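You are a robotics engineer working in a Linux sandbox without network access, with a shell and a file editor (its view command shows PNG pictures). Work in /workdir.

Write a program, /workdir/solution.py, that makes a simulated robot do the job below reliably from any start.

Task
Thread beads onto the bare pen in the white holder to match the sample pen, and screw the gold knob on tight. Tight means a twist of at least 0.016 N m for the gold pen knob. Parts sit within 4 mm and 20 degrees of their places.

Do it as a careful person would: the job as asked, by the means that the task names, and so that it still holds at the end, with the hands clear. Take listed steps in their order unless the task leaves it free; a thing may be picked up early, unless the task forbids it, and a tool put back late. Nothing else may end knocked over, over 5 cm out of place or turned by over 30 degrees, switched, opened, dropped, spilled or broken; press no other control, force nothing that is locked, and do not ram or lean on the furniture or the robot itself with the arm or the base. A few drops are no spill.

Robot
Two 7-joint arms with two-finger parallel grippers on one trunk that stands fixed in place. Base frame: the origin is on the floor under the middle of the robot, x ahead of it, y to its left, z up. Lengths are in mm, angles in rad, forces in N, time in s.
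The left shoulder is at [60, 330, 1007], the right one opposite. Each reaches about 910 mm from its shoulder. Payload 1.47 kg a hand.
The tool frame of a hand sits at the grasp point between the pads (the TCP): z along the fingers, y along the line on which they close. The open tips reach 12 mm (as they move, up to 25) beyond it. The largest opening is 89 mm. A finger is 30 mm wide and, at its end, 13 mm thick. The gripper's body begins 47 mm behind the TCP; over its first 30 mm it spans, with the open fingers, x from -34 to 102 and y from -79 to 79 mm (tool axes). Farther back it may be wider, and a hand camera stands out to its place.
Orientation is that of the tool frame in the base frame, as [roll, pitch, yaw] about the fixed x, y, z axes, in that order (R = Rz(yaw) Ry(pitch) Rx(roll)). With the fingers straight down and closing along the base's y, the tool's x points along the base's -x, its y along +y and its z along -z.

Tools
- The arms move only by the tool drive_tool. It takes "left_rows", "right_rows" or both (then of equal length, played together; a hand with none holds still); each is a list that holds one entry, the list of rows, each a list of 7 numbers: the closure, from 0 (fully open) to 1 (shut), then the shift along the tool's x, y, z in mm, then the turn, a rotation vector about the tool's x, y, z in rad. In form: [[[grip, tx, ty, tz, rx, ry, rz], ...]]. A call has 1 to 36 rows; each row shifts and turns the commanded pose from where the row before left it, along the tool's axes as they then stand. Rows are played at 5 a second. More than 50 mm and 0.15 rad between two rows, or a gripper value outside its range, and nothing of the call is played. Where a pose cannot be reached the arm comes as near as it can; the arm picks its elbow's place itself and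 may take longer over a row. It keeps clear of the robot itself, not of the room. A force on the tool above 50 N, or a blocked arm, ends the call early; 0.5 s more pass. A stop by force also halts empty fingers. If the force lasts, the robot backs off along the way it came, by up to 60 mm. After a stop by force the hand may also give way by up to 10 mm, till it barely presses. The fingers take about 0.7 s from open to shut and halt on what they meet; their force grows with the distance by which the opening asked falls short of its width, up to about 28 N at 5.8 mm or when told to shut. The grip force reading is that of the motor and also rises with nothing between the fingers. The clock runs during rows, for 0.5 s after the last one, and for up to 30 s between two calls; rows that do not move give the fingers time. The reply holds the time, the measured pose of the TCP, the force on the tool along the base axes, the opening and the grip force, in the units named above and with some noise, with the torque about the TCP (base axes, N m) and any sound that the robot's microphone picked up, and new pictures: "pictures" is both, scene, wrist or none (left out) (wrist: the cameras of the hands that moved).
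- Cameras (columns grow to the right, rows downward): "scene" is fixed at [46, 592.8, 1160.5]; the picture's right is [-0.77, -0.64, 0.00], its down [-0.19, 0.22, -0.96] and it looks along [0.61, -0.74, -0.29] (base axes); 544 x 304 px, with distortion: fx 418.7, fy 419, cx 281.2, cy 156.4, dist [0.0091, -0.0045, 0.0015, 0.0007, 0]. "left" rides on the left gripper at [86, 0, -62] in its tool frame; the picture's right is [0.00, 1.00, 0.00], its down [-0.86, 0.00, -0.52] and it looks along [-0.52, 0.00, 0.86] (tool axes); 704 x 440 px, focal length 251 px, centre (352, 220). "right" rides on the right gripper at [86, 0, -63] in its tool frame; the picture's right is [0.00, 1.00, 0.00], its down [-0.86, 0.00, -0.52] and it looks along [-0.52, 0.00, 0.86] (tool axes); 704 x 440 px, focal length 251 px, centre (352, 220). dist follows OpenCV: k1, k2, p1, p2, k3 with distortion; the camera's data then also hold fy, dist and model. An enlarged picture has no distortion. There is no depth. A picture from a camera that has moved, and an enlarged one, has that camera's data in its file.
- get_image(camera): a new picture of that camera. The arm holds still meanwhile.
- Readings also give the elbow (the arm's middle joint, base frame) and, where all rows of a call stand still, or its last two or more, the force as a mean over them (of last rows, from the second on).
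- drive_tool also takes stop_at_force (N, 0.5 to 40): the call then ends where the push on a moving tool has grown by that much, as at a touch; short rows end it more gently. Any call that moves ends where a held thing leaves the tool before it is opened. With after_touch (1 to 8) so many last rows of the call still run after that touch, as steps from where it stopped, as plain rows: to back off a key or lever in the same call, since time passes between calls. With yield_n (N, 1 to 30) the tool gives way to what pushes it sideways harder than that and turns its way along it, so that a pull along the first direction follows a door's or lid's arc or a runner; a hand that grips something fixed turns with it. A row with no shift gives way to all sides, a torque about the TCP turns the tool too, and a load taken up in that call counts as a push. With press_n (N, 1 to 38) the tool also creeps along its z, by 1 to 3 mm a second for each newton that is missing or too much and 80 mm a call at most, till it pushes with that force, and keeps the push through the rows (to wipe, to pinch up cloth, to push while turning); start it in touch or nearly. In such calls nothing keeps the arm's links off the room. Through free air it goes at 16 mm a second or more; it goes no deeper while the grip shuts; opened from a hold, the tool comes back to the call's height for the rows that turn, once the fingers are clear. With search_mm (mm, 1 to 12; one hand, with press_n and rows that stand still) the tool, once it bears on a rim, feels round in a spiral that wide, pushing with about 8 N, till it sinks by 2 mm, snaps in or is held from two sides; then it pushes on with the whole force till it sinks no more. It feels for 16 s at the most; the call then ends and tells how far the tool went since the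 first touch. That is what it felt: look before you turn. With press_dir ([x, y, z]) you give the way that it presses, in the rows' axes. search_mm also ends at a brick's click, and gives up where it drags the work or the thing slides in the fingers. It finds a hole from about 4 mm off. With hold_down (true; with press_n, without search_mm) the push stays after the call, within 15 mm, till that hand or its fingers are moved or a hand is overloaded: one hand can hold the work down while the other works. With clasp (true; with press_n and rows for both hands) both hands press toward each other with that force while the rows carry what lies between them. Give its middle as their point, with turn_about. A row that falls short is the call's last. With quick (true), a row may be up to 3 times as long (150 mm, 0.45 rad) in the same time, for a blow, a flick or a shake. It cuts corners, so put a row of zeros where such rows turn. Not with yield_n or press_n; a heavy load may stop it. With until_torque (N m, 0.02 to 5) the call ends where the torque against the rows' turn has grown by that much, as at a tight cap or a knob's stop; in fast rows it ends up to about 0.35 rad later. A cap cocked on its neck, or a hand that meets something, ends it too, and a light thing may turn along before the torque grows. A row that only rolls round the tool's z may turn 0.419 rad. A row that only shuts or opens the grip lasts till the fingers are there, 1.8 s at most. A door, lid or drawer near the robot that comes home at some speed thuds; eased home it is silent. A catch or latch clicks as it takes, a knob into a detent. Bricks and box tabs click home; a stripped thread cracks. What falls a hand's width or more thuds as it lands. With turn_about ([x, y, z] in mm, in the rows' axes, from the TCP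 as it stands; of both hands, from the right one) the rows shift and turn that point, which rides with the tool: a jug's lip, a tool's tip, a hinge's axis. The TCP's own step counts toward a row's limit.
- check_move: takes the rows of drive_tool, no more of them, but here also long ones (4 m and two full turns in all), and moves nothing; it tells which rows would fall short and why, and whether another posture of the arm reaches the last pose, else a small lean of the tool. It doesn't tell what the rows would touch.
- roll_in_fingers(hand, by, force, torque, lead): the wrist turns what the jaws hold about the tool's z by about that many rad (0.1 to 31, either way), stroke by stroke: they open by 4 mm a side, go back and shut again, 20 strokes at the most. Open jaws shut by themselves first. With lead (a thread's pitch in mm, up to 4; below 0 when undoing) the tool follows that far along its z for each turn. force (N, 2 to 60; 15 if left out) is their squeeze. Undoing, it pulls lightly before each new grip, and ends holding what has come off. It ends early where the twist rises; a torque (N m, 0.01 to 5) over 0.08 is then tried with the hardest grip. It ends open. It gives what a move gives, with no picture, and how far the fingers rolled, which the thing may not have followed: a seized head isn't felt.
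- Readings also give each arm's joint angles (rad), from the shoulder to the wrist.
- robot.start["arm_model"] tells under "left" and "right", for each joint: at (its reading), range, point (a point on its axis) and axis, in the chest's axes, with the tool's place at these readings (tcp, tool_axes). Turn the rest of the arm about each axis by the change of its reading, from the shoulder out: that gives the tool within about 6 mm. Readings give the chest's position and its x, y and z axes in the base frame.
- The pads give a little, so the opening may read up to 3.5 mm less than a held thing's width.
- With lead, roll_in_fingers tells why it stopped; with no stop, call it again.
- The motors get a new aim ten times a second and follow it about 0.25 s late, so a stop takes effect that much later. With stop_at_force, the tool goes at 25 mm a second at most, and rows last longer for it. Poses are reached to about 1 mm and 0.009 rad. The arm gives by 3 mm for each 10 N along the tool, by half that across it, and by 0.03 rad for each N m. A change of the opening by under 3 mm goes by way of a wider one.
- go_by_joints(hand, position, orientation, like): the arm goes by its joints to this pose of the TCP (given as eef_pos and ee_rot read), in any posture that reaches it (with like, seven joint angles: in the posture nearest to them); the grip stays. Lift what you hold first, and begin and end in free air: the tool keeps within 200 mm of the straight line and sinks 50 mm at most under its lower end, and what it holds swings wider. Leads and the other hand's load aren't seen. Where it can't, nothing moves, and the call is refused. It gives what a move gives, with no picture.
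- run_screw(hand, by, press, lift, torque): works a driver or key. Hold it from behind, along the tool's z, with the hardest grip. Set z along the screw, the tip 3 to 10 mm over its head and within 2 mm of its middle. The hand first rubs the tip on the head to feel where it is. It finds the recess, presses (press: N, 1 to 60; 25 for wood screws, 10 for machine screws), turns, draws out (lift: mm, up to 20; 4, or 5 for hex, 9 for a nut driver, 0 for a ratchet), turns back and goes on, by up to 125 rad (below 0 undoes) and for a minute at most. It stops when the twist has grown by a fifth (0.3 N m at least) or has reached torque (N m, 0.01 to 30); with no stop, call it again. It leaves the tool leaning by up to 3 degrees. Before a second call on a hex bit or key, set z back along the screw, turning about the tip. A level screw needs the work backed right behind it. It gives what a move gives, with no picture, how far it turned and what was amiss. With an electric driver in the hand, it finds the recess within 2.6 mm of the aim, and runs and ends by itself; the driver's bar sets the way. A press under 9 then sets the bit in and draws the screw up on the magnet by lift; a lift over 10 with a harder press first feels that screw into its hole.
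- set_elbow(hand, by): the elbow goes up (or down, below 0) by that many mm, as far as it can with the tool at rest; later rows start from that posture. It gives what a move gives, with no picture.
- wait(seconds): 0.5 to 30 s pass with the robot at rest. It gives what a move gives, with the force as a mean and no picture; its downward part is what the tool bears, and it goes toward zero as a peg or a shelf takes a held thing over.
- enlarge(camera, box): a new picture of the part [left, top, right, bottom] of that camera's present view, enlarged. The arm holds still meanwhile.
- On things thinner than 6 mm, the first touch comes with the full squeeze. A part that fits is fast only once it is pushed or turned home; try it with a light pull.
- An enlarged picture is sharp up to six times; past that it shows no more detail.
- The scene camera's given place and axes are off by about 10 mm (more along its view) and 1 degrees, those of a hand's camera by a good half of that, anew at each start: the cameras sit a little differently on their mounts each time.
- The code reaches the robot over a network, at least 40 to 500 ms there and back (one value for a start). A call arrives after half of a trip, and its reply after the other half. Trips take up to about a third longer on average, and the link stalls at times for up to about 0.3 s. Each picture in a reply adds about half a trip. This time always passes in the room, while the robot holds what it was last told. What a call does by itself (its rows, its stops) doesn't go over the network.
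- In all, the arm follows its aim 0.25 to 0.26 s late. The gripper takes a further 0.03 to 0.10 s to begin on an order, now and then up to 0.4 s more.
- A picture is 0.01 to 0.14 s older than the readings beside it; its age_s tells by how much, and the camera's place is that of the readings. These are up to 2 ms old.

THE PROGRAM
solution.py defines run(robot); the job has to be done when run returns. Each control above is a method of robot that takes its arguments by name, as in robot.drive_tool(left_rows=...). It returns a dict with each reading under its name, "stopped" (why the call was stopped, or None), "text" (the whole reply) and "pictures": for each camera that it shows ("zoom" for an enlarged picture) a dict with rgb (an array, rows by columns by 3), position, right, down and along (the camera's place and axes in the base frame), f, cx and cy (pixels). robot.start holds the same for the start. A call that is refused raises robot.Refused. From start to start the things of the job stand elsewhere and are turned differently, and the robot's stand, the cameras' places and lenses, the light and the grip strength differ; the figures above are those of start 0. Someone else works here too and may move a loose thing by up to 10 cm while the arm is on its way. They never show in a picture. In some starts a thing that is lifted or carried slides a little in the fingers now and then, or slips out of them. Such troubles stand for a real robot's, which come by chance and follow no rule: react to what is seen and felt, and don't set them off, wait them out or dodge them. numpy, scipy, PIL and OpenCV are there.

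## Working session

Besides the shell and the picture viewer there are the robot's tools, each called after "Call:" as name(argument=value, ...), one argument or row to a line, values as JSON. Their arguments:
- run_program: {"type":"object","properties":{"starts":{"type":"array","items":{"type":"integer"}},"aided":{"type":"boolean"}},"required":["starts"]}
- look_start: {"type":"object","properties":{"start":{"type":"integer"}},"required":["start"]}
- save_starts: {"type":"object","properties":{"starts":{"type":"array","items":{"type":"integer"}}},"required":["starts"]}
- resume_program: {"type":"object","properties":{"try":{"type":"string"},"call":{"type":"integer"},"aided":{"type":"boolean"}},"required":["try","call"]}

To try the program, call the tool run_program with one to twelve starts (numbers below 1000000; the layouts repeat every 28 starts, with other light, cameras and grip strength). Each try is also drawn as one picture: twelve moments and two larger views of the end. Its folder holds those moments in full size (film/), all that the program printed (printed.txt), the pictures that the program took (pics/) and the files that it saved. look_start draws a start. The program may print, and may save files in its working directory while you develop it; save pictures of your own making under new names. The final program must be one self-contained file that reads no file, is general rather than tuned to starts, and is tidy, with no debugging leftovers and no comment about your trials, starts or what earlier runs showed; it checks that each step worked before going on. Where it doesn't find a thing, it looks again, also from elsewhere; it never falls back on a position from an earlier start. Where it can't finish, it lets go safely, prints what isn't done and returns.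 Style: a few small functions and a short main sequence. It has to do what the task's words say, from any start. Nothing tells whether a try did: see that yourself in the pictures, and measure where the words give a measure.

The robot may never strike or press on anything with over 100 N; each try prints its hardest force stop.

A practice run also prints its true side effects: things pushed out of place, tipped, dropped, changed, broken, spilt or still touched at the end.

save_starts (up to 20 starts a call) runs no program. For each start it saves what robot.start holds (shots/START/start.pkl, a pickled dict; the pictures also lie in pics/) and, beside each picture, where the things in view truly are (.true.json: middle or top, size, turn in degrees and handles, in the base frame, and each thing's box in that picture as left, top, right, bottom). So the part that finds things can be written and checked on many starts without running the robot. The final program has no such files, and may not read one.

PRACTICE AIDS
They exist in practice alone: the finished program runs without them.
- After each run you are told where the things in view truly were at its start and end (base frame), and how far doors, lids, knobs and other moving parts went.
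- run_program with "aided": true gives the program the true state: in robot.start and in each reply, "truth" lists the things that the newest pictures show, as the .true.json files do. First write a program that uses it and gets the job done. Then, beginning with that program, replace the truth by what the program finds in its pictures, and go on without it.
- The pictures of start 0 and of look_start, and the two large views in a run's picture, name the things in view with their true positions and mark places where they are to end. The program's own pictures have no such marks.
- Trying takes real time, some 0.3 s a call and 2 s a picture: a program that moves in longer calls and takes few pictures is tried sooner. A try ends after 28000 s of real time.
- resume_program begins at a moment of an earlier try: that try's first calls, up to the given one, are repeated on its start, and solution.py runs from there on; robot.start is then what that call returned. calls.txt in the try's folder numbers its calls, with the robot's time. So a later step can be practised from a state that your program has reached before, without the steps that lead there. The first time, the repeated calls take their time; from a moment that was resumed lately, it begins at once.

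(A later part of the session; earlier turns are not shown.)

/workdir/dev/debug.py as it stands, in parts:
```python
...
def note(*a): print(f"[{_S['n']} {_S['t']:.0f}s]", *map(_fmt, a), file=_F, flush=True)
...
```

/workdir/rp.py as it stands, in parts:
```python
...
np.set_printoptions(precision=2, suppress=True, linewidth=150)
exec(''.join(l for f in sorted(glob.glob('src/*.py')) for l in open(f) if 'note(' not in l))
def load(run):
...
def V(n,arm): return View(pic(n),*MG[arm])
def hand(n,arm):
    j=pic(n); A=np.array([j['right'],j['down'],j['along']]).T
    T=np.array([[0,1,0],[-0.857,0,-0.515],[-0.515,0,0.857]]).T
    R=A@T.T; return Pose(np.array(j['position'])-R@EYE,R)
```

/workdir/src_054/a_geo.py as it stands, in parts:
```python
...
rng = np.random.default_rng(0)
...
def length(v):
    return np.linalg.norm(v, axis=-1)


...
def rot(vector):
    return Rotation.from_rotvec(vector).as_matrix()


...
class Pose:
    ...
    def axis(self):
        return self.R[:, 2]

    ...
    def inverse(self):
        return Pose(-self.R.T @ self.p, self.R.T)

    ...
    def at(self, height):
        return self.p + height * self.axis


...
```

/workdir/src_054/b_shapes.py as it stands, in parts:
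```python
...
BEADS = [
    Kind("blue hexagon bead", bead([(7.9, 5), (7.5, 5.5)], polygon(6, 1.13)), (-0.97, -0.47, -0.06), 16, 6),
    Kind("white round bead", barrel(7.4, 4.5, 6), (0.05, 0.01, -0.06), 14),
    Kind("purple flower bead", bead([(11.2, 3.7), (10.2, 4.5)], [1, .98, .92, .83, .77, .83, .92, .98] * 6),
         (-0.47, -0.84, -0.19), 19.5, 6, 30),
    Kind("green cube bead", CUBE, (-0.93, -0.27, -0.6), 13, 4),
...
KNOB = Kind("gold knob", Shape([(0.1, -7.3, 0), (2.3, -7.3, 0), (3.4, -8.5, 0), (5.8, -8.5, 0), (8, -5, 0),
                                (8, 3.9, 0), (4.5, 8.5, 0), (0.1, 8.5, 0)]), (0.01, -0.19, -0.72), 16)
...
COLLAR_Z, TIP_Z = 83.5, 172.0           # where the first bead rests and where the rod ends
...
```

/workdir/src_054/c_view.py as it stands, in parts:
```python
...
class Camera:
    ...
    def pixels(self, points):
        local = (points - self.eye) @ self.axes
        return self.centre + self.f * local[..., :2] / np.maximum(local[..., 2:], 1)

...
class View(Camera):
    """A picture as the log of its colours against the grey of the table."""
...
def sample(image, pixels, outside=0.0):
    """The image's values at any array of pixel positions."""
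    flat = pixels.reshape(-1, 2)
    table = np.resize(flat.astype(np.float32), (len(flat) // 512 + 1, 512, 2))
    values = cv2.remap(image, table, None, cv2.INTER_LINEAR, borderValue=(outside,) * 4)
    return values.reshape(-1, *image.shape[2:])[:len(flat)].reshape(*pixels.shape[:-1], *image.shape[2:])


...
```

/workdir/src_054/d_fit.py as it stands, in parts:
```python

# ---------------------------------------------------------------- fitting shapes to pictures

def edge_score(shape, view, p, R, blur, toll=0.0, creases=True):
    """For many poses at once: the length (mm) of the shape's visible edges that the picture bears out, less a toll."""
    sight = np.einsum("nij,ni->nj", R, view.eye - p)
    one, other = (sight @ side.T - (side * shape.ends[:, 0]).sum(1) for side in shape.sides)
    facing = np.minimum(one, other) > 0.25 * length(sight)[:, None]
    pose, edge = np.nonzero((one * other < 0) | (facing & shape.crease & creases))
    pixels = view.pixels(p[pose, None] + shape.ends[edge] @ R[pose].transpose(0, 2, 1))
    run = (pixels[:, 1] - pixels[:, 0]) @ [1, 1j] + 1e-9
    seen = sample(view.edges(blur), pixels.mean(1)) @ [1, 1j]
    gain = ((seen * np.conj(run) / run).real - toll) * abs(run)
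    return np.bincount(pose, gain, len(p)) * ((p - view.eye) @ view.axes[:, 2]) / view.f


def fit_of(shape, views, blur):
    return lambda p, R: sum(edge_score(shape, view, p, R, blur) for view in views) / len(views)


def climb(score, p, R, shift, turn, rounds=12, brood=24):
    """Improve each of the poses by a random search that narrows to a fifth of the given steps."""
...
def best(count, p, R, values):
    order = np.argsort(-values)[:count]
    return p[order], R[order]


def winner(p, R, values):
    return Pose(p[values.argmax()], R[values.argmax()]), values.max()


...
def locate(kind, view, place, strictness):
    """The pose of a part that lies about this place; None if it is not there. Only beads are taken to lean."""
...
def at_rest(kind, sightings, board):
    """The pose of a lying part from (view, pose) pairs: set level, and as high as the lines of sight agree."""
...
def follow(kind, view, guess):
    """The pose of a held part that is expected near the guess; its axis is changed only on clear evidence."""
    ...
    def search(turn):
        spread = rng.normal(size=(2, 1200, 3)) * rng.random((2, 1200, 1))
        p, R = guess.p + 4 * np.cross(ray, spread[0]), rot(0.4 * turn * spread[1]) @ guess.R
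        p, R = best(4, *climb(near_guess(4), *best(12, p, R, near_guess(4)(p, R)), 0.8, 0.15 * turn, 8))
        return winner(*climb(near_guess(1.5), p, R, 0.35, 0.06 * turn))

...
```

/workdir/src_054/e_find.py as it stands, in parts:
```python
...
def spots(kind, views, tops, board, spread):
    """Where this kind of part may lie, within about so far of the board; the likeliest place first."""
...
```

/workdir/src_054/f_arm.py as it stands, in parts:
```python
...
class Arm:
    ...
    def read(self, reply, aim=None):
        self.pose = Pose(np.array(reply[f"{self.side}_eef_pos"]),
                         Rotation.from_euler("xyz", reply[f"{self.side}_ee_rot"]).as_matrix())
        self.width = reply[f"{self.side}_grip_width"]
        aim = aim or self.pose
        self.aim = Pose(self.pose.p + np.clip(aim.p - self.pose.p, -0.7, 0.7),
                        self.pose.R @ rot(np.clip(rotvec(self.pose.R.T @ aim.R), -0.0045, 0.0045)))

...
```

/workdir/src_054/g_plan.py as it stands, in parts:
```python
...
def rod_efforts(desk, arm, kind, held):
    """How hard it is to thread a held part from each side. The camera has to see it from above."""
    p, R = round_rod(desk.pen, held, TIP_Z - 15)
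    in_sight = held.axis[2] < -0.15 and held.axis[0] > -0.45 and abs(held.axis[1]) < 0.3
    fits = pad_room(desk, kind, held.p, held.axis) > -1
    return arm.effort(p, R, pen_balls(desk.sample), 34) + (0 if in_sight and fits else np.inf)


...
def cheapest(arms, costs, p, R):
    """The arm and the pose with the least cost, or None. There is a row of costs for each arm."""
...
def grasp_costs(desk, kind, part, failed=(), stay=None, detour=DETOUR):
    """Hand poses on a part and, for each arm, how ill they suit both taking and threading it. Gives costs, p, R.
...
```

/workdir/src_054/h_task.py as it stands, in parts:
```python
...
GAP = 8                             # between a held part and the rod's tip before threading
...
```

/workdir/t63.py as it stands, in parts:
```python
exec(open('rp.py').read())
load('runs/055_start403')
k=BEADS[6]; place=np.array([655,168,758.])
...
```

```bash
cd /workdir && sed -n 70,120p dev/debug.py | cut -c1-200; ls runs/054_start336; cat lg.py; ls -la runs/*/log.pkl 2>/dev/null | wc -l; cat src/d_fit.py | sed -n 40,112p
```

```text
    if not ok and not _S['last']['stopped']: note('   OFF', s.side, s.pose.p - goal.p, float(angle_between(s.pose.R, goal.R)))
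    return ok
Arm.play = _play
_ld = Arm.load
def _load(s):
    v = _ld(s); note('   load', float(v)); return v
Arm.load = _load
_sv = Desk.survey
def _survey(s, *a, **k):
    note('SURVEY', k); _sv(s, *a, **k); note('  spots', {k.name[:3]: p[0].round().tolist() for k, p in s.spots.items()}, [a.mount for a in s.arms])
Desk.survey = _survey
_run = run
def run(robot):
    try: _run(_Robot(robot))
    except Exception: note(traceback.format_exc()); print(traceback.format_exc()[-600:])
    note('END'); pickle.dump(_LOG, open('log.pkl', 'wb'))
calls.txt
debug.txt
film
film.png
log.pkl
pics
printed.txt
solution.py
import sys,re
# compact log: lg.py run [from_call [to_call]] 
run=sys.argv[1]; a=int(sys.argv[2]) if len(sys.argv)>2 else 0; b=int(sys.argv[3]) if len(sys.argv)>3 else 10**6
skip=('cheapest','find_board','spots')
for l in open(f'runs/{run}/debug.txt'):
    m=re.match(r'\[(\d+) (\d+)s\]\s*(.*)',l)
    if not m: print(l.rstrip()); continue
    n=int(m[1]); t=m[3]
    if not a<=n<=b or t.startswith(skip): continue
    t=re.sub(r'stopped stopped in (row \d+) \((\w)\w+ hand\): the (\w+).*?(\[.*)',r'STOP \1 \2 \3 \4',t)
    t=re.sub(r'(\d\.\d)\d+',r'\1',t) if not t.startswith(('stroke','STOP')) and 'ax[' not in t and 'held' not in t else t
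    t=re.sub(r'\s+',' ',t).replace('[ ','[').replace(' ]',']').replace('.0,',',').replace('.0]',']').replace(' bead','').replace('round ','').replace('hexagon ','')
    print(n,t[:170])
183
    return Pose(p[values.argmax()], R[values.argmax()]), values.max()


def spun(count):
    return rot(rng.uniform(0, 2 * np.pi, (count, 1)) * UP)


def locate(kind, view, place, strictness):
    """The pose of a part that lies about this place; None if it is not there. Only beads are taken to lean."""
    coarse, middle, fine = (fit_of(kind.shape, [view], blur) for blur in (6, 2, 1))
    free = UP if kind is KNOB else np.ones(3)
    lying = spun(500) @ rot([np.pi / 2, 0, 0]) if kind is KNOB else Rotation.random(500, rng).as_matrix()
    turns = np.r_[spun(300), lying]
    p = place + rng.uniform(-4, 4, (len(turns), 3)) * [1, 1, 0]
    p, R = best(2, *climb(coarse, *best(12, p, turns, coarse(p, turns)), [1.5, 1.5, 0], 0.25 * free, 7))
    p, R = np.r_[p, p[0] + rng.normal(0, 0.3, (len(turns), 3))], np.r_[R, turns]
    p, R = best(4, *climb(middle, *best(16, p, R, middle(p, R)), [0.6, 0.6, 0], 0.2 * free, 7))
    R = np.r_[R, rot([[0, 0, np.pi / 2], [0, 0, -np.pi / 2]]) @ R[0]]
    p, R = np.tile(p[[0, 1, 2, 3, 0, 0]], (2, 1)), np.r_[R, R @ rot([np.pi, 0, 0])]
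    p, R = best(5, *climb(middle, p, R, [0.6, 0.6, 0], 0.2 * free, 6, 16))
    pose, value = winner(*climb(fine, p, R, [0.4, 0.4, 0], 0.07 * free, 10, 16))
    inside = pose.p + 0.7 * kind.shape.points[::7] @ pose.R.T
    colour = np.mean(likeness(sample(view.light, view.pixels(inside)), kind.colour) ** 0.25)
    outline = edge_score(kind.shape, view, pose.p[None], pose.R[None], 1, creases=False)[0] / kind.shape.radius
    note('locate', kind.name, value / kind.shape.radius, colour, outline)
    if length(tint(np.array(kind.colour))) < 0.2:   # white and black are told from print by a plain, round outline
        return pose if outline * colour ** 1.5 > 2 * strictness ** 0.5 else None
    return pose if colour > 0.45 and value > 4.3 * strictness * kind.shape.radius else None


def at_rest(kind, sightings, board):
    """The pose of a lying part from (view, pose) pairs: set level, and as high as the lines of sight agree."""
    def joint(shift, R):
        return sum(edge_score(kind.shape, view, pose.p + shift, R, 2) for view, pose in sightings)

    turns = np.array([pose.R for _, pose in sightings])
    if kind is not KNOB:
        turns = np.r_[turns, Rotation.random(600, rng).as_matrix()]
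    shifts = np.zeros((len(turns), 3))
    seeds = best(6, shifts, turns, joint(shifts, turns))
    R = winner(*climb(joint, *seeds, 0.2, 0.12 * (UP if kind is KNOB else 1)))[0].R
    upright = abs(R[2, 2])
    if not 0.26 < upright < 0.94:
        R = turn_onto(R[:, 2], unit(R[:, 2] * (UP if upright > 0.5 else 1 - UP))) @ R
    supports = np.r_[TABLE, BOARD:BOARD + 30]
    middles = supports[:, None] - (kind.shape.points @ R[2]).min()
    places = np.array([view.eye + (pose.p - view.eye) * (middles - view.eye[2]) / (pose.p - view.eye)[2]
                       for view, pose in sightings])
    usual = TABLE if off_board(board, places[-1, 1], -3 if upright > 0.94 else 4) > 0 else BOARD
    doubt = length(places[0] - places[-1]) + 2 * (supports != usual) + (supports > BOARD)
    doubt[0] += 50 * (off_board(board, places[-1, 0]) == 0)
    return Pose(places[-1, doubt.argmin()], R)


def follow(kind, view, guess):
    """The pose of a held part that is expected near the guess; its axis is changed only on clear evidence."""
    ray = unit(guess.p - view.eye)

    def near_guess(blur):
        return lambda p, R: (edge_score(kind.shape, view, p, R, blur, 0.25 / blur ** 0.5)
                             - 0.5 * length(p - guess.p) - 2 * ((p - guess.p) @ ray) ** 2)

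    def search(turn):
        spread = rng.normal(size=(2, 1200, 3)) * rng.random((2, 1200, 1))
        p, R = guess.p + 4 * np.cross(ray, spread[0]), rot(0.4 * turn * spread[1]) @ guess.R
        p, R = best(4, *climb(near_guess(4), *best(12, p, R, near_guess(4)(p, R)), 0.8, 0.15 * turn, 8))
        return winner(*climb(near_guess(1.5), p, R, 0.35, 0.06 * turn))

    (level, value), (tilted, more) = search(UP), search(np.ones(3))
    note('follow', kind.name, value, more - value, np.degrees(length(tilted.axis - level.axis)))
    return tilted if more > min(value + 15, 2.3 * value + 1) and length(tilted.axis - level.axis) > 0.17 else level
```

```bash
cd /workdir && cat > t64.py <<'EOF'
exec(open('rp.py').read())
load('runs/055_start403')
k=BEADS[6]; place=np.array([660,167,758.])
def full(kind,v,p0,toll):
    sc=lambda blur: (lambda p,R: edge_score(kind.shape,v,p,R,blur,toll/blur**0.5))
    R=Rotation.random(1500,rng).as_matrix(); p=p0+rng.normal(0,0.3,(1500,3))
    p,R=best(8,*climb(sc(2),*best(30,p,R,sc(2)(p,R)),[.5,.5,0],0.15,7))
    return winner(*climb(sc(1),p,R,[.3,.3,0],0.07,10,16))
for n,a in [(318,0),(323,1),(329,1),(407,0),(415,1),(449,1),(457,1),(508,0),(513,1),(518,0),(597,0),(602,1),(607,1)]:
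    v=V(n,a); po=locate(k,v,place,0.7); s=''
    for toll in (0,0.15,0.25,0.35,0.5):
        q,val=full(k,v,po.p,toll); ax=q.axis*np.sign(q.axis[1]); s+=f' | {ax} {val:5.1f}'
    print(n,s)
EOF
python3 t64.py
cat > t65.py <<'EOF'
import glob,pickle,numpy as np
out=[]
for f in sorted(glob.glob('runs/*/log.pkl')):
    if f.split('/')[1]<'030': continue
    try: L=pickle.load(open(f,'rb'))
    except Exception as e: print(f,e); continue
    for e in L:
        if e[0]=='locate' and e[2] is not None: out.append((f.split('/')[1],)+tuple(e[1:]))
print(len(out)); print({k:(v if k!='png' else 0) for k,v in out[0][1][1].items()}, out[0][2:], out[0][1][2:])
pickle.dump(out,open('cache/locs.pkl','wb'))
from collections import Counter
c=Counter((o[1][0],'up' if abs(o[2][2][2,2])>0.94 else 'side' if abs(o[2][2][2,2])<0.26 else 'lean') for o in out)
for k in sorted(c): print(k,c[k])
EOF
python3 t65.py; ls -la cache/locs.pkl
```

```text
318  | [-0.03  1.    0.06]  48.0 | [-0.02  1.    0.06]  33.8 | [-0.03  1.    0.05]  24.8 | [ 0.02  1.   -0.05]  16.6 | [ 0.    1.   -0.06]   8.4
323  | [-0.04  1.   -0.02]  47.6 | [-0.04  1.   -0.01]  32.9 | [-0.04  1.   -0.01]  23.0 | [0.03 0.92 0.4 ]  11.5 | [0.11 0.62 0.78]   3.5
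329  | [-0.02  1.   -0.02]  45.6 | [-0.03  1.   -0.02]  31.4 | [-0.02  1.   -0.02]  21.9 | [-0.14  0.69  0.72]  11.8 | [-0.19  0.7   0.69]   3.7
407  | [ 0.59  0.39 -0.7 ]  39.1 | [ 0.  1. -0.]  28.0 | [ 0.01  1.   -0.01]  22.6 | [-0.01  1.   -0.01]  17.1 | [-0.    1.   -0.01]   8.9
415  | [0.07 0.62 0.78]  35.8 | [-0.02  1.   -0.02]  26.9 | [-0.02  1.   -0.01]  22.1 | [-0.02  1.   -0.02]  16.3 | [-0.01  1.   -0.02]   8.3
449  | [ 0.52  0.56 -0.64]  44.0 | [0.19 0.98 0.01]  31.0 | [0.19 0.98 0.06]  21.8 | [0.17 0.98 0.07]  16.3 | [0.18 0.98 0.07]   8.1
457  | [ 0.18  0.98 -0.02]  44.5 | [ 0.19  0.98 -0.02]  30.2 | [ 0.18  0.98 -0.01]  20.3 | [-0.16  0.7   0.69]  12.4 | [0.01 0.65 0.76]   4.5
508  | [0.16 0.98 0.13]  41.2 | [0.19 0.97 0.14]  27.7 | [ 0.26  0.97 -0.04]  21.7 | [ 0.24  0.97 -0.04]  16.2 | [ 0.25  0.97 -0.05]   8.0
513  | [ 0.13  0.92 -0.36]  34.5 | [0.19 0.98 0.01]  26.2 | [0.19 0.98 0.01]  20.9 | [0.2  0.98 0.  ]  15.4 | [ 0.18  0.98 -0.01]   7.3
518  | [0.21 0.98 0.03]  44.9 | [0.21 0.98 0.04]  30.1 | [0.21 0.98 0.03]  21.5 | [-0.73  0.68  0.03]  14.1 | [-0.98  0.   -0.2 ]   6.4
597  | [0.   0.51 0.86]  40.3 | [ 0.27  0.96 -0.04]  27.7 | [ 0.27  0.96 -0.05]  22.3 | [ 0.28  0.96 -0.04]  16.8 | [ 0.28  0.96 -0.03]   8.6
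602  | [ 0.23  0.97 -0.05]  34.6 | [ 0.23  0.97 -0.05]  26.6 | [ 0.23  0.97 -0.05]  21.3 | [ 0.22  0.97 -0.05]  16.0 | [ 0.23  0.97 -0.02]   7.9
607  | [0.23 0.97 0.  ]  34.3 | [ 0.23  0.97 -0.  ]  26.6 | [0.23 0.97 0.  ]  21.1 | [0.22 0.97 0.  ]  15.7 | [ 0.23  0.97 -0.  ]   7.7
1894
{'png': 0, 'eye': array([ 443.76756056, -114.84466208, 1113.46506843]), 'axes': array([[ 0.50086691, -0.86356614,  0.05880033],
       [-0.86559052, -0.49930003,  0.04027786],
       [-0.00536847, -0.0710128 , -0.99750331]]), 'f': 1511.2, 'centre': array([318.4, 800.1]), 'grey': array([4.749853 , 4.804247 , 4.8422847], dtype=float32), 'n': 43} (('pose', array([587.66608622, -37.00329225, 762.09996193]), array([[-0.97041623, -0.23484529,  0.05603604],
       [-0.23459568,  0.97202983,  0.01108523],
       [-0.05707201, -0.00238852, -0.99836721]])), None) [array([587.59532947, -37.46171389, 762.42579884]), 1]
('blue hexagon bead', 'side') 2
('blue hexagon bead', 'up') 231
('gold knob', 'side') 38
('gold knob', 'up') 180
('green cube bead', 'lean') 5
('green cube bead', 'side') 12
('green cube bead', 'up') 229
('pink round bead', 'lean') 17
('pink round bead', 'up') 194
('purple flower bead', 'lean') 7
('purple flower bead', 'up') 235
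('red barrel bead', 'lean') 3
('red barrel bead', 'side') 13
('red barrel bead', 'up') 216
('white round bead', 'lean') 8
('white round bead', 'side') 3
('white round bead', 'up') 252
('yellow star bead', 'lean') 42
('yellow star bead', 'up') 207
-rw-r--r-- 1 agent agent 591403984 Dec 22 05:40 cache/locs.pkl
```

```bash
cd /workdir && python3 - <<'EOF'
import pickle,random,numpy as np
out=pickle.load(open('cache/locs.pkl','rb')); random.seed(1)
non=[o for o in out if abs(o[2][2][2,2])<=0.94]; up=[o for o in out if abs(o[2][2][2,2])>0.94]
sub=non+[o for k in sorted({o[1][0] for o in up}) for o in random.sample([o for o in up if o[1][0]==k],45 if 'round' in k or 'barrel' in k else 25)]
pickle.dump(sub,open('cache/locs.pkl','wb')); print(len(sub))
s=open('src/d_fit.py').read()
s=s.replace('''def fit_of(shape, views, blur):
    return lambda p, R: sum(edge_score(shape, view, p, R, blur) for view in views) / len(views)
''','''def fit_of(shape, views, blur, toll=0.0):
    return lambda p, R: sum(edge_score(shape, view, p, R, blur, toll) for view in views) / len(views)
''')
s=s.replace('''gain = ((seen * np.conj(run) / run).real - toll) * abs(run)''','''gain = ((seen * np.conj(run) / run).real - toll / blur ** 0.5) * abs(run)''')
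s=s.replace('''edge_score(kind.shape, view, p, R, blur, 0.25 / blur ** 0.5)''','''edge_score(kind.shape, view, p, R, blur, 0.25)''')
s=s.replace('''    coarse, middle, fine = (fit_of(kind.shape, [view], blur) for blur in (6, 2, 1))
''','''    coarse, middle, fine = (fit_of(kind.shape, [view], blur, toll) for blur, toll in ((6, 0), (2, TOLL), (1, TOLL)))
''')
s=s.replace('''    pose, value = winner(*climb(fine, p, R, [0.4, 0.4, 0], 0.07 * free, 10, 16))
''','''    pose, _ = winner(*climb(fine, p, R, [0.4, 0.4, 0], 0.07 * free, 10, 16))
''')
s=s.replace('''    outline = edge_score(kind.shape, view, pose.p[None], pose.R[None], 1, creases=False)[0] / kind.shape.radius
    note('locate', kind.name, value / kind.shape.radius, colour, outline)
''','''    outline, edges = (edge_score(kind.shape, view, pose.p[None], pose.R[None], 1, 0, creases)[0] / kind.shape.radius
                      for creases in (False, True))
    note('locate', kind.name, edges, colour, outline)
''')
s=s.replace('''value > 4.3 * strictness * kind.shape.radius else None''','''edges > 4.3 * strictness else None''')
s=s.replace('''pose.p + shift, R, 2) for view''','''pose.p + shift, R, 2, TOLL) for view''')
s=s.replace('''# ---------------------------------------------------------------- fitting shapes to pictures

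''','''# ---------------------------------------------------------------- fitting shapes to pictures

TOLL = 0.2      # what each mm of a lying part's expected edges costs, so that edges which are not there count against it


''')
open('src/d_fit.py','w').write(s)
EOF
diff src_054/d_fit.py src/d_fit.py
cat > t66.py <<'EOF'
exec(open('rp.py').read())
sub=pickle.load(open('cache/locs.pkl','rb')); K={k.name:k for k in BEADS+[KNOB]}
def mk(d):
    v=View.__new__(View); v.eye,v.axes,v.f,v.centre=d['eye'],d['axes'],d['f'],d['centre']
    v.light=np.log(cv2.GaussianBlur(cv2.imdecode(d['png'],1).astype(np.float32),(0,0),0.7)+6)-np.float32(d['grey']); v.edge_maps={}; return v
half=int(sys.argv[1]); res=[]
for i,(run,a,old,tr) in enumerate(sub):
    if i%2!=half: continue
    k=K[a[0]]; new=locate(k,mk(a[1]),a[2],a[3])
    oa=old[2][:,2]
    if new is None: print(i,run,a[1]['n'],k.name,'LOST',oa,a[3],flush=True); continue
    c=new.axis@oa; ang=np.degrees(np.arccos(min(1,c if k is KNOB else abs(c)))); dp=length(new.p-old[1])
    res.append((k.name,ang,dp,abs(oa[2]),abs(new.axis[2])))
    if ang>12 or dp>1.2: print(i,run,a[1]['n'],k.name,'old',oa,'new',new.axis,round(ang),round(dp,1),'truetilt',tr and tr.get('tilt'),flush=True)
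for n in K:
    r=np.array([x[1:] for x in res if x[0]==n and x[3]>0.94])
    if len(r): print(n,len(r),'up: old tilt',np.degrees(np.arccos(r[:,2].clip(0,1))).mean().round(1),'new',np.degrees(np.arccos(r[:,3].clip(0,1))).mean().round(1),'dp',r[:,1].mean().round(2))
EOF
export OMP_NUM_THREADS=1 OPENBLAS_NUM_THREADS=1; time (python3 t66.py 0 > o0.txt & python3 t66.py 1 > o1.txt; wait); cat o0.txt o1.txt
```

```text
410
3a4,6
> TOLL = 0.2      # what each mm of a lying part's expected edges costs, so that edges which are not there count against it
> 
> 
13c16
<     gain = ((seen * np.conj(run) / run).real - toll) * abs(run)
---
>     gain = ((seen * np.conj(run) / run).real - toll / blur ** 0.5) * abs(run)
17,18c20,21
< def fit_of(shape, views, blur):
<     return lambda p, R: sum(edge_score(shape, view, p, R, blur) for view in views) / len(views)
---
> def fit_of(shape, views, blur, toll=0.0):
>     return lambda p, R: sum(edge_score(shape, view, p, R, blur, toll) for view in views) / len(views)
49c52
<     coarse, middle, fine = (fit_of(kind.shape, [view], blur) for blur in (6, 2, 1))
---
>     coarse, middle, fine = (fit_of(kind.shape, [view], blur, toll) for blur, toll in ((6, 0), (2, TOLL), (1, TOLL)))
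60c63
<     pose, value = winner(*climb(fine, p, R, [0.4, 0.4, 0], 0.07 * free, 10, 16))
---
>     pose, _ = winner(*climb(fine, p, R, [0.4, 0.4, 0], 0.07 * free, 10, 16))
63,64c66,68
<     outline = edge_score(kind.shape, view, pose.p[None], pose.R[None], 1, creases=False)[0] / kind.shape.radius
<     note('locate', kind.name, value / kind.shape.radius, colour, outline)
---
>     outline, edges = (edge_score(kind.shape, view, pose.p[None], pose.R[None], 1, 0, creases)[0] / kind.shape.radius
>                       for creases in (False, True))
>     note('locate', kind.name, edges, colour, outline)
67c71
<     return pose if colour > 0.45 and value > 4.3 * strictness * kind.shape.radius else None
---
>     return pose if colour > 0.45 and edges > 4.3 * strictness else None
73c77
<         return sum(edge_score(kind.shape, view, pose.p + shift, R, 2) for view, pose in sightings)
---
>         return sum(edge_score(kind.shape, view, pose.p + shift, R, 2, TOLL) for view, pose in sightings)
99c103
<         return lambda p, R: (edge_score(kind.shape, view, p, R, blur, 0.25 / blur ** 0.5)
---
>         return lambda p, R: (edge_score(kind.shape, view, p, R, blur, 0.25)
10 032_start69 194 green cube bead old [-0.14 -0.99 -0.02] new [-0.03 -0.08  1.  ] 86 0.1 truetilt None
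16 032_start71 375 red barrel bead old [ 0.53 -0.54  0.65] new [-0.77  0.61 -0.17] 32 3.3 truetilt None
20 032_start71 419 red barrel bead old [0.59 0.8  0.1 ] new [0.48 0.6  0.64] 34 0.3 truetilt None
30 034_start112 320 gold knob old [ 0.18 -0.98  0.  ] new [-1.    0.04  0.  ] 103 2.0 truetilt None
44 034_start136 310 gold knob old [-0.49  0.87  0.  ] new [-0.48  0.87  0.  ] 0 1.4 truetilt None
46 035_start121 45 purple flower bead old [ 0.   -0.68 -0.73] new [0.12 0.75 0.66] 9 1.3 truetilt None
78 046_start220 314 gold knob old [0.92 0.39 0.  ] new [-0.48  0.88  0.  ] 96 2.5 truetilt None
90 047_start225 167 green cube bead old [0.79 0.52 0.32] new [-0.04  0.07 -1.  ] 72 1.4 truetilt None
92 047_start225 376 green cube bead old [0.58 0.81 0.05] new [-0.86  0.5   0.1 ] 85 1.9 truetilt None
100 047_start230 309 pink round bead old [ 0.28  0.63 -0.73] new [-0.   -0.81 -0.58] 85 0.6 truetilt None
112 047_start233 213 green cube bead old [0.03 0.74 0.67] new [-0.98  0.18 -0.02] 85 2.7 truetilt None
140 054_start336 433 gold knob old [-0.12  0.99  0.  ] new [0.99 0.12 0.  ] 90 1.5 truetilt None
200 047_start225 280 green cube bead old [-0.   -0.06 -1.  ] new [ 0.81 -0.58  0.04] 90 0.3 truetilt None
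344 034_start116 164 white round bead LOST [-0.04  0.01 -1.  ] 1
368 034_start116 152 white round bead LOST [-0.07  0.06  1.  ] 1
blue hexagon bead 13 up: old tilt 3.3 new 3.1 dp 0.18
white round bead 21 up: old tilt 0.7 new 0.8 dp 0.31
purple flower bead 13 up: old tilt 2.1 new 2.5 dp 0.29
green cube bead 13 up: old tilt 2.7 new 9.2 dp 0.37
red barrel bead 22 up: old tilt 1.1 new 1.1 dp 0.33
yellow star bead 12 up: old tilt 2.4 new 2.4 dp 0.39
pink round bead 22 up: old tilt 0.7 new 0.7 dp 0.25
gold knob 12 up: old tilt 0.0 new 0.0 dp 0.2
17 032_start71 382 red barrel bead old [-0.46  0.41  0.79] new [ 0.67 -0.69 -0.27] 36 3.6 truetilt None
39 034_start118 280 pink round bead old [ 0.26  0.65 -0.72] new [0.02 0.82 0.58] 83 0.8 truetilt None
95 047_start225 470 red barrel bead old [ 0.67 -0.71 -0.23] new [-0.67  0.74 -0.05] 16 1.3 truetilt None
105 047_start231 201 green cube bead old [ 0.46  0.89 -0.02] new [0.45 0.86 0.26] 16 1.3 truetilt None
111 047_start233 164 green cube bead old [-0.54 -0.8  -0.27] new [-0.01  0.02 -1.  ] 75 1.4 truetilt None
117 049_start245 100 white round bead old [ 0.56  0.44 -0.7 ] new [-0.29  0.96 -0.03] 74 0.6 truetilt None
131 054_start332 262 gold knob old [0.92 0.4  0.  ] new [-0.49  0.87 -0.  ] 95 2.2 truetilt None
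219 047_start229 199 green cube bead old [ 0.11  0.18 -0.98] new [-0.01  0.01 -1.  ] 12 1.0 truetilt None
blue hexagon bead 12 up: old tilt 3.6 new 4.0 dp 0.32
white round bead 22 up: old tilt 0.6 new 0.6 dp 0.21
purple flower bead 12 up: old tilt 1.8 new 2.3 dp 0.43
green cube bead 12 up: old tilt 4.4 new 3.2 dp 0.45
red barrel bead 23 up: old tilt 1.2 new 1.2 dp 0.3
yellow star bead 13 up: old tilt 2.5 new 2.7 dp 0.21
pink round bead 23 up: old tilt 0.8 new 0.7 dp 0.18
gold knob 13 up: old tilt 0.0 new 0.0 dp 0.13
real	1m50.292s
user	3m26.982s
sys	0m9.289s
```

```bash
cd /workdir && cat > t67.py <<'EOF'
exec(open('t66.py').read().split('half=')[0])
def draw(im,v,k,po,col):
    s=k.shape; sight=po.R.T@(v.eye-po.p)
    one,other=(side@sight-(side*s.ends[:,0]).sum(1) for side in s.sides)
    m=(one*other<0)|((np.minimum(one,other)>0.25*length(sight))&s.crease)
    for e in v.pixels(po.p+s.ends[m]@po.R.T): cv2.line(im,tuple((e[0]*16).astype(int)),tuple((e[1]*16).astype(int)),col,1,cv2.LINE_AA,4)
tiles=[]
for i in map(int,sys.argv[1:]):
    run,a,old,tr=sub[i]; k=K[a[0]]; v=mk(a[1]); new=locate(k,v,a[2],0.3); o=Pose(old[1],old[2])
    c=v.pixels(o.p).astype(int); h=int(1.5*k.shape.radius*v.f/length(v.eye-o.p)); row=[]
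    for po in (None,o,new):
        im=cv2.imdecode(a[1]['png'],1)[:,:,::-1].copy()
        if po: draw(im,v,k,po,(0,255,0) if po is o else (255,255,0))
        im=cv2.copyMakeBorder(im,200,200,200,200,0)[c[1]+200-h:c[1]+200+h,c[0]+200-h:c[0]+200+h]
        row.append(cv2.resize(im,(170,170)))
    t=np.hstack(row); cv2.putText(t,str(i),(2,14),0,0.5,(0,0,255)); tiles.append(t)
while len(tiles)%3: tiles.append(0*tiles[0])
cv2.imwrite('m1.png',np.vstack([np.hstack(tiles[j:j+3]) for j in range(0,len(tiles),3)]))
EOF
python3 t67.py 10 16 20 30 78 140 131 90 92 112 200 111 105 100 39 117 17 95 344 368 46
```

```text
(no output)
```

View /workdir/m1.png

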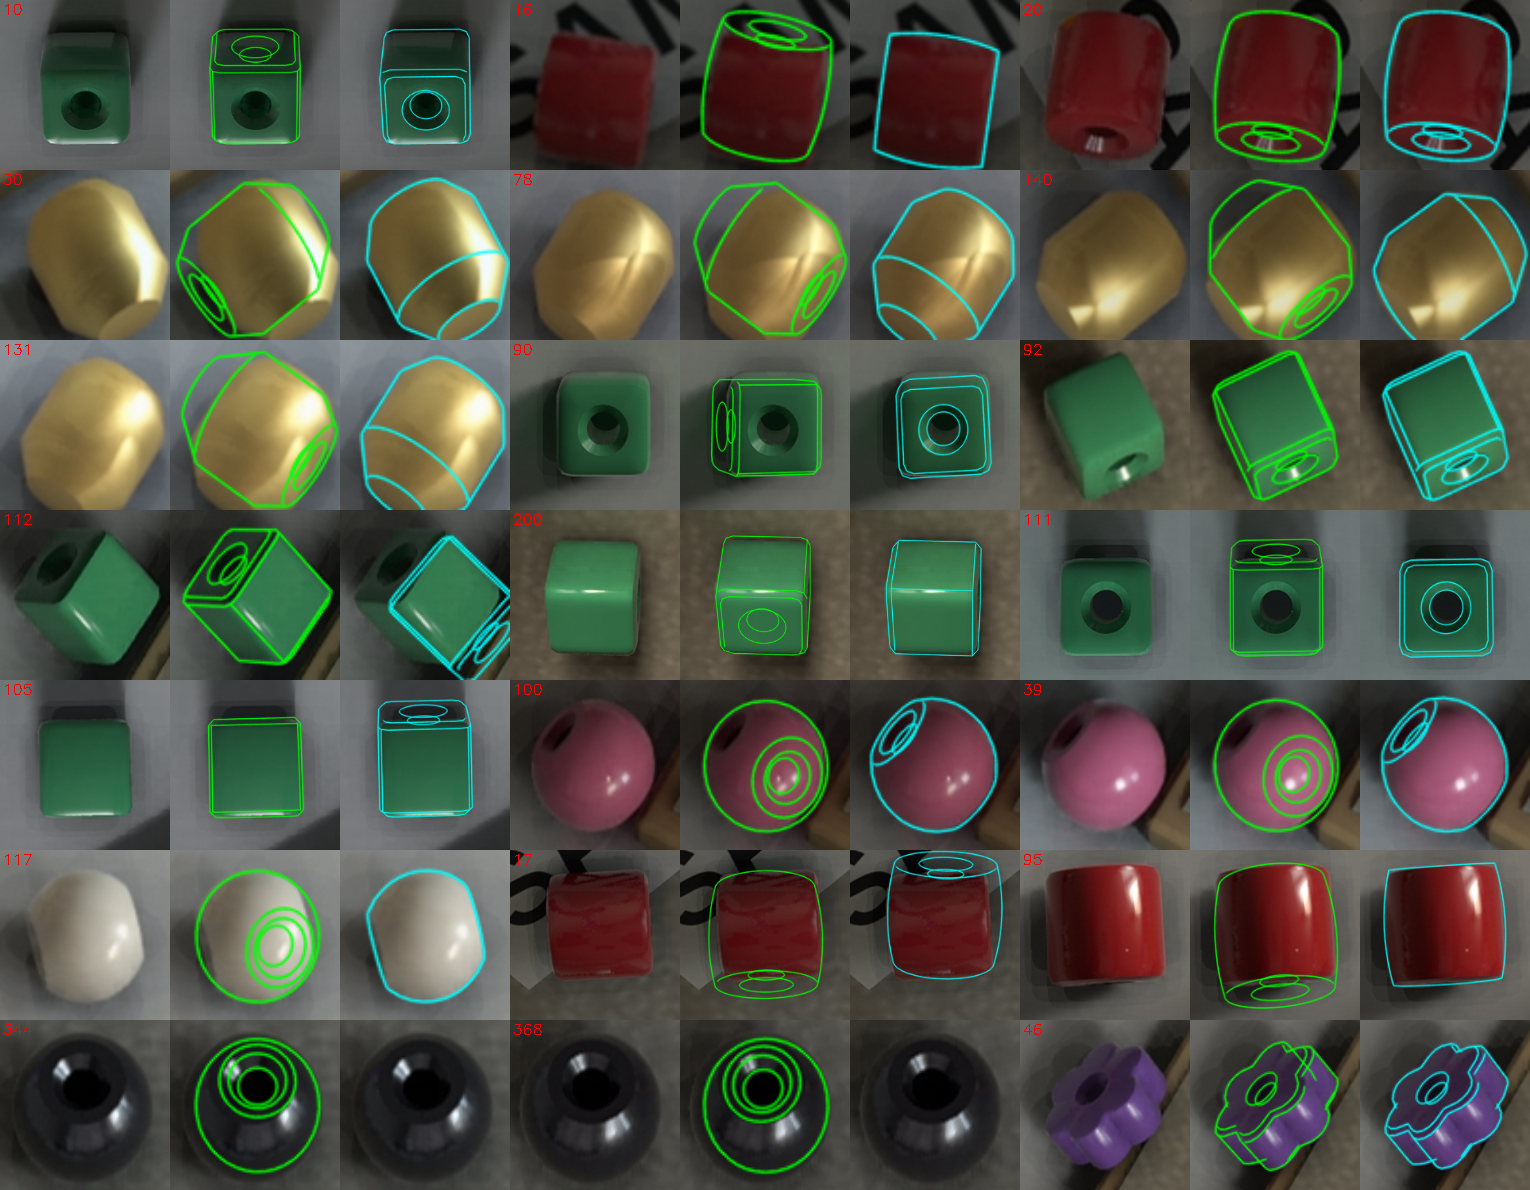

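```bash
cd /workdir && cat > t68.py <<'EOF'
exec(open('rp.py').read())
load('runs/055_start403')
k=BEADS[6]; place=np.array([660,167,758.]); desk.threaded=BEADS[:6]
for b in BEADS[:6]: del desk.spots[b]
for seq in ([(318,0),(323,1),(329,1)],[(407,0),(415,1)],[(449,1),(457,1)],[(508,0),(513,1),(518,0)],[(597,0),(602,1),(607,1)]):
    S=[]
    for n,a in seq:
        v=V(n,a); po=locate(k,v,place,0.7)
        S.append((v,po)); part=at_rest(k,S,board)
        print(n,a,'seen',po.p,po.axis,'rest',part.p,part.axis)
    T,p,R=grasp_costs(desk,k,part); arm,g=cheapest(desk.arms,T,p,R); held=g.inverse()@part
    if held.axis[2]>0: held=Pose(held.p,held.R@rot([np.pi,0,0]))
    print('  plan',np.min(T),arm.side,held.p,held.axis,'rod',rod_efforts(desk,arm,k,held).min())
print('follow')
for n,a in [(342,1),(354,1),(427,1),(437,1),(470,1),(531,0),(619,1)]:
    h=hand(n,a); v=V(n,a); c=desk.pen.at(TIP_Z+7+GAP)
    out=[follow(k,v,Pose(c)) for _ in range(3)]
    print(n,h.axis,[o.axis for o in out],out[0].p-c)
EOF
python3 t68.py
```

```text
318 0 seen [659.14 170.06 757.63] [ 0.04 -1.   -0.05] rest [658.83 170.24 758.38] [-0.03  1.    0.  ]
323 1 seen [657.81 167.6  757.86] [ 0.03 -1.    0.02] rest [657.8  167.24 758.38] [ 0.04 -1.   -0.  ]
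329 1 seen [656.14 168.61 757.87] [ 0.02 -1.    0.02] rest [655.86 168.29 758.4 ] [ 0.03 -1.    0.  ]
  plan 18.939902567268096 left [-11.     0.    22.19] [ 0.98  0.   -0.17] rod 1.6762817605457423
407 0 seen [660.24 169.01 757.7 ] [ 0.   -1.    0.01] rest [659.91 169.02 758.4 ] [ 0.01 -1.    0.  ]
415 1 seen [658.37 169.36 757.67] [ 0.01 -1.    0.02] rest [658.4  169.37 758.39] [-0.01  1.   -0.  ]
  plan 23.765997373216866 left [-8.   -0.   19.05] [-0.84  0.5  -0.22] rod inf
449 1 seen [661.16 166.99 757.81] [-0.18 -0.98 -0.  ] rest [660.92 166.86 758.39] [0.22 0.97 0.  ]
457 1 seen [659.56 165.1  758.47] [ 0.18  0.98 -0.02] rest [659.62 165.15 758.37] [ 0.18  0.98 -0.  ]
  plan 23.775740625658152 left [-8.   -0.   19.07] [-0.91  0.34 -0.24] rod inf
508 0 seen [663.69 166.18 757.69] [ 0.25  0.97 -0.03] rest [663.4  166.34 758.38] [0.15 0.99 0.  ]
513 1 seen [663.03 165.8  758.39] [0.19 0.98 0.01] rest [663.03 165.8  758.38] [ 0.2   0.98 -0.  ]
518 0 seen [663.61 167.71 757.98] [0.2  0.98 0.04] rest [663.66 167.93 758.37] [0.2  0.98 0.  ]
  plan 23.100783053249856 left [-8.    0.   19.07] [-0.74  0.64 -0.2 ] rod inf
597 0 seen [662.68 165.96 757.62] [ 0.27  0.96 -0.04] rest [662.36 166.15 758.4 ] [ 0.29  0.96 -0.  ]
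602 1 seen [660.76 167.06 758.48] [-0.23 -0.97  0.04] rest [660.76 167.06 758.37] [ 0.23  0.97 -0.  ]
607 1 seen [661.62 165.81 758.29] [-0.23 -0.97  0.  ] rest [661.64 165.81 758.38] [ 0.23  0.97 -0.  ]
  plan 23.335206775566945 left [-8.   -0.   19.06] [-0.84  0.5  -0.22] rod inf
follow
342 [ 0.13 -0.11 -0.99] [array([0.15, 0.66, 0.74]), array([0.25, 0.61, 0.76]), array([0.16, 0.65, 0.74])] [ 1.56 -0.44 -0.57]
354 [ 0.13 -0.11 -0.99] [array([-0.47,  0.57,  0.67]), array([-0.77, -0.22,  0.59]), array([-0.79, -0.44,  0.42])] [ 1.81 -1.5  -1.38]
427 [ 0.37  0.21 -0.91] [array([-0.82,  0.  ,  0.57]), array([-0.35, -0.79,  0.5 ]), array([-0.47, -0.67,  0.58])] [ 0.03  1.93 -0.66]
437 [ 0.01 -0.04 -1.  ] [array([-0.17, -0.57,  0.8 ]), array([-0.24, -0.41,  0.88]), array([-0.18, -0.58,  0.79])] [-1.43  0.43  0.96]
470 [ 0.32 -0.27 -0.91] [array([ 0.24, -0.76,  0.6 ]), array([0.77, 0.12, 0.63]), array([0.78, 0.1 , 0.62])] [ 0.66 -2.75 -0.31]
531 [ 0.32 -0.27 -0.91] [array([0., 0., 1.]), array([0., 0., 1.]), array([0., 0., 1.])] [ 0.45 -0.31 -0.46]
619 [ 0.13 -0.11 -0.98] [array([-0.2 ,  0.59,  0.78]), array([-0.91, -0.29,  0.29]), array([-0.07,  0.67,  0.74])] [-0.74 -1.01  0.16]
```

```bash
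cd /workdir && cat > t69.py <<'EOF'
import glob,re,numpy as np
from collections import defaultdict
D=defaultdict(list)
for f in sorted(glob.glob('runs/*/debug.txt')):
    if f.split('/')[1]<'036': continue
    cur=None
    for l in open(f):
        m=re.search(r'^\[(\d+).*\] follow (\w+) .*? (-?[\d.]+) (-?[\d.]+) (-?[\d.]+)$',l)
        if m: cur=(f.split('/')[1],int(m[1]),m[2],*map(float,m.groups()[2:])); continue
        m=re.search(r'\] depth (-?[\d.]+)',l)
        if m and cur: D[cur[2]].append((*cur,float(m[1])>7)); cur=None
        m=re.search(r'\] caught (\w+)',l)
        if m and cur: D[cur[2]].append((*cur,m[1]=='True')); cur=None
for k,v in D.items():
    ok=np.array([x[3:6] for x in v if x[6]])
    print(k,len(v),'ok',len(ok),'value',np.percentile(ok[:,0],[5,50]).round(1),'gain',np.percentile(ok[:,1],[50,90,98]).round(1),'angle',np.percentile(ok[:,2],[50,90,98]).round(1),'gain>5&ang>6',((ok[:,1]>5)&(ok[:,2]>6)).sum(),'gain>5&ang>10',((ok[:,1]>5)&(ok[:,2]>10)).sum())
    for x in v:
        if not x[6]: print('    FAIL',x[:2],x[3:6])
EOF
python3 t69.py
```

```text
purple 72 ok 71 value [ 9.9 21.9] gain [2.2 4.9 7.6] angle [3.4 7.1 8.9] gain>5&ang>6 2 gain>5&ang>10 0
    FAIL ('047_start228', 128) (17.91, 4.41, 4.27)
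white 71 ok 71 value [15.2 21.7] gain [0.4 1.6 5.3] angle [1.  2.1 3.5] gain>5&ang>6 0 gain>5&ang>10 0
blue 79 ok 71 value [ 8.9 21.3] gain [ 4.3  8.1 10.2] angle [ 4.  14.1 16.9] gain>5&ang>6 16 gain>5&ang>10 11
    FAIL ('042_start171', 60) (13.53, 4.65, 4.38)
    FAIL ('042_start171', 72) (14.77, 5.67, 3.69)
    FAIL ('047_start225', 60) (8.66, 4.24, 3.13)
    FAIL ('047_start225', 72) (3.28, 3.32, 3.43)
    FAIL ('047_start226', 62) (28.85, 5.33, 3.1)
    FAIL ('047_start226', 74) (26.63, 6.3, 3.02)
    FAIL ('054_start364', 62) (25.12, 1.25, 2.19)
    FAIL ('054_start364', 74) (22.75, 3.66, 3.27)
green 86 ok 68 value [16.1 25.7] gain [1.3 5.6 7.7] angle [2.7 5.1 8.2] gain>5&ang>6 1 gain>5&ang>10 0
    FAIL ('039_start141', 161) (38.54, 0.01, 0.9)
    FAIL ('041_start161', 155) (25.49, 6.22, 8.99)
    FAIL ('042_start153', 153) (28.28, 5.88, 3.05)
    FAIL ('042_start153', 165) (28.23, 5.4, 2.95)
    FAIL ('042_start153', 177) (26.72, 6.28, 2.76)
    FAIL ('042_start153', 189) (26.85, 6.19, 3.02)
    FAIL ('042_start158', 236) (29.56, 0.12, 3.14)
    FAIL ('042_start158', 248) (29.86, 0.42, 2.78)
    FAIL ('042_start177', 160) (28.62, 3.1, 3.47)
    FAIL ('047_start225', 292) (7.73, 12.45, 9.43)
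    FAIL ('047_start225', 304) (10.86, 9.26, 5.19)
    FAIL ('047_start225', 316) (10.39, 7.28, 4.83)
    FAIL ('047_start225', 328) (11.22, 6.79, 5.34)
    FAIL ('047_start225', 340) (10.06, 6.56, 5.58)
    FAIL ('047_start226', 189) (26.43, 2.09, 3.56)
    FAIL ('047_start226', 201) (26.21, 2.47, 3.0)
    FAIL ('047_start230', 209) (21.22, 2.83, 3.19)
    FAIL ('047_start230', 221) (21.85, 3.52, 3.31)
red 75 ok 68 value [15.6 25.2] gain [0.9 3.  6.9] angle [2.3 5.2 6.3] gain>5&ang>6 0 gain>5&ang>10 0
    FAIL ('039_start142', 190) (21.67, 9.37, 5.9)
    FAIL ('039_start142', 202) (20.86, 8.44, 6.19)
    FAIL ('042_start153', 232) (24.04, 0.6, 1.75)
    FAIL ('042_start153', 244) (22.54, 0.36, 1.37)
    FAIL ('042_start171', 266) (18.81, 1.19, 2.37)
    FAIL ('046_start216', 228) (34.0, 1.74, 1.97)
    FAIL ('046_start216', 240) (32.28, 2.11, 2.2)
yellow 77 ok 68 value [16.4 32.3] gain [ 3.7  9.8 14.7] angle [ 3.2  6.9 10.2] gain>5&ang>6 8 gain>5&ang>10 2
    FAIL ('039_start144', 309) (33.93, 5.76, 2.75)
    FAIL ('039_start144', 321) (34.89, 4.73, 2.28)
    FAIL ('039_start144', 333) (33.69, 4.88, 2.77)
    FAIL ('039_start144', 345) (36.71, 3.35, 3.69)
    FAIL ('039_start145', 224) (52.71, -0.14, 10.03)
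    FAIL ('042_start168', 223) (41.85, 11.49, 6.34)
    FAIL ('047_start235', 275) (27.15, -0.27, 2.86)
    FAIL ('047_start235', 287) (27.84, -0.68, 0.82)
    FAIL ('054_start364', 257) (42.92, -0.19, 0.68)
pink 71 ok 68 value [20.7 30.1] gain [0.3 2.3 4.4] angle [1.  2.1 3.5] gain>5&ang>6 0 gain>5&ang>10 0
    FAIL ('042_start171', 342) (28.12, 0.49, 1.06)
    FAIL ('054_start364', 302) (28.36, 0.03, 0.3)
    FAIL ('054_start364', 314) (29.03, -0.01, 0.32)
gold 76 ok 68 value [14.  21.7] gain [0.4 3.2 5. ] angle [0.8 2.1 4.2] gain>5&ang>6 0 gain>5&ang>10 0
    FAIL ('042_start164', 347) (24.1, 0.76, 1.4)
    FAIL ('042_start164', 363) (22.51, 0.8, 1.2)
    FAIL ('047_start225', 596) (9.65, 2.01, 2.92)
    FAIL ('054_start336', 308) (14.3, 9.2, 7.45)
    FAIL ('054_start336', 332) (14.29, 9.27, 9.47)
    FAIL ('054_start336', 356) (14.57, 9.38, 6.65)
    FAIL ('054_start336', 380) (14.79, 8.81, 6.95)
    FAIL ('054_start336', 404) (22.23, 0.49, 0.69)
```

```bash
cd /workdir && python3 - <<'EOF'
s=open('src/d_fit.py').read()
old='''    return tilted if more > min(value + 15, 2.3 * value + 1) and length(tilted.axis - level.axis) > 0.17 else level
'''
new='''    gain, change = (5, 0.1) if kind.grips == 36 else (15, 0.17)     # a round part shows its axis more plainly
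    return tilted if more > min(value + gain, 2.3 * value + 1) and length(tilted.axis - level.axis) > change else level
'''
assert old in s
open('src/d_fit.py','w').write(s.replace(old,new))
EOF
cat > t70.py <<'EOF'
exec(open('rp.py').read().replace(" if 'note(' not in l",""))
def note(*a):
    if a[0]=='follow': print('   ',np.array(a[2:]),end='')
load('runs/055_start403')
k=BEADS[6]
for n,a in [(342,1),(354,1),(427,1),(437,1),(470,1),(531,0),(531,1),(543,1),(619,1)]:
    h=hand(n,a); v=V(n,a); c=desk.pen.at(TIP_Z+7+GAP)
    out=[follow(k,v,Pose(c)) for _ in range(3)]
    print(n,[o.axis for o in out],out[0].p-c)
EOF
python3 t70.py
```

```text
    [ 1.42 12.93 59.17]    [ 1.4  11.82 39.18]    [ 1.41 12.04 42.21]342 [array([-0.74, -0.49,  0.47]), array([0.15, 0.62, 0.77]), array([-0.38,  0.57,  0.73])] [ 2.08 -0.64 -1.3 ]
    [ 0.46 12.13 51.92]    [ 0.46 12.11 52.08]    [ 0.45 13.11 61.4 ]354 [array([-0.76, -0.27,  0.59]), array([-0.76, -0.27,  0.59]), array([-0.68, -0.6 ,  0.43])] [ 1.61 -1.78 -1.22]
    [-3.26 10.37 43.  ]    [-3.15 12.49 51.62]    [-3.14 10.99 53.19]427 [array([0.08, 0.69, 0.72]), array([-0.59, -0.55,  0.59]), array([-0.82, -0.01,  0.57])] [ 0.22  1.78 -0.9 ]
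    [-2.68 14.34 36.08]    [-2.66 17.98 59.89]    [-2.68 18.21 58.39]437 [array([-0.17, -0.57,  0.8 ]), array([ 0.1 , -0.89,  0.45]), array([-0.04, -0.88,  0.48])] [-1.35  0.45  1.06]
    [-0.58 13.   41.51]    [-0.65 26.84 50.66]    [-0.61 13.79 55.34]470 [array([-0.14,  0.66,  0.74]), array([0.79, 0.07, 0.61]), array([-0.83,  0.14,  0.53])] [ 1.06 -2.72 -0.34]
    [10.06  9.53 67.69]    [10.05  8.82 31.08]    [10.03  8.62 30.39]531 [array([-0.62, -0.72,  0.3 ]), array([-0.25, -0.46,  0.85]), array([-0.23, -0.45,  0.86])] [ 0.3  -0.4  -0.52]
    [-0.54 27.81 58.74]    [-0.52 14.06 68.28]    [-0.57 15.81 51.78]531 [array([ 0.71, -0.52,  0.47]), array([0.66, 0.7 , 0.29]), array([-0.25,  0.77,  0.59])] [-0.41 -0.71  0.64]
    [ 2.98 29.81 58.81]    [ 2.93 15.48 42.94]    [ 2.96 14.87 43.31]543 [array([ 0.72, -0.51,  0.47]), array([-0.55,  0.42,  0.72]), array([-0.54,  0.45,  0.71])] [ 0.19 -0.83  0.45]
    [-3.28 16.75 62.07]    [-3.29 12.7  36.4 ]    [-3.29 13.19 65.46]619 [array([-0.82, -0.39,  0.41]), array([-0.27,  0.54,  0.8 ]), array([-0.72,  0.6 ,  0.35])] [-1.63 -1.45  0.27]
```

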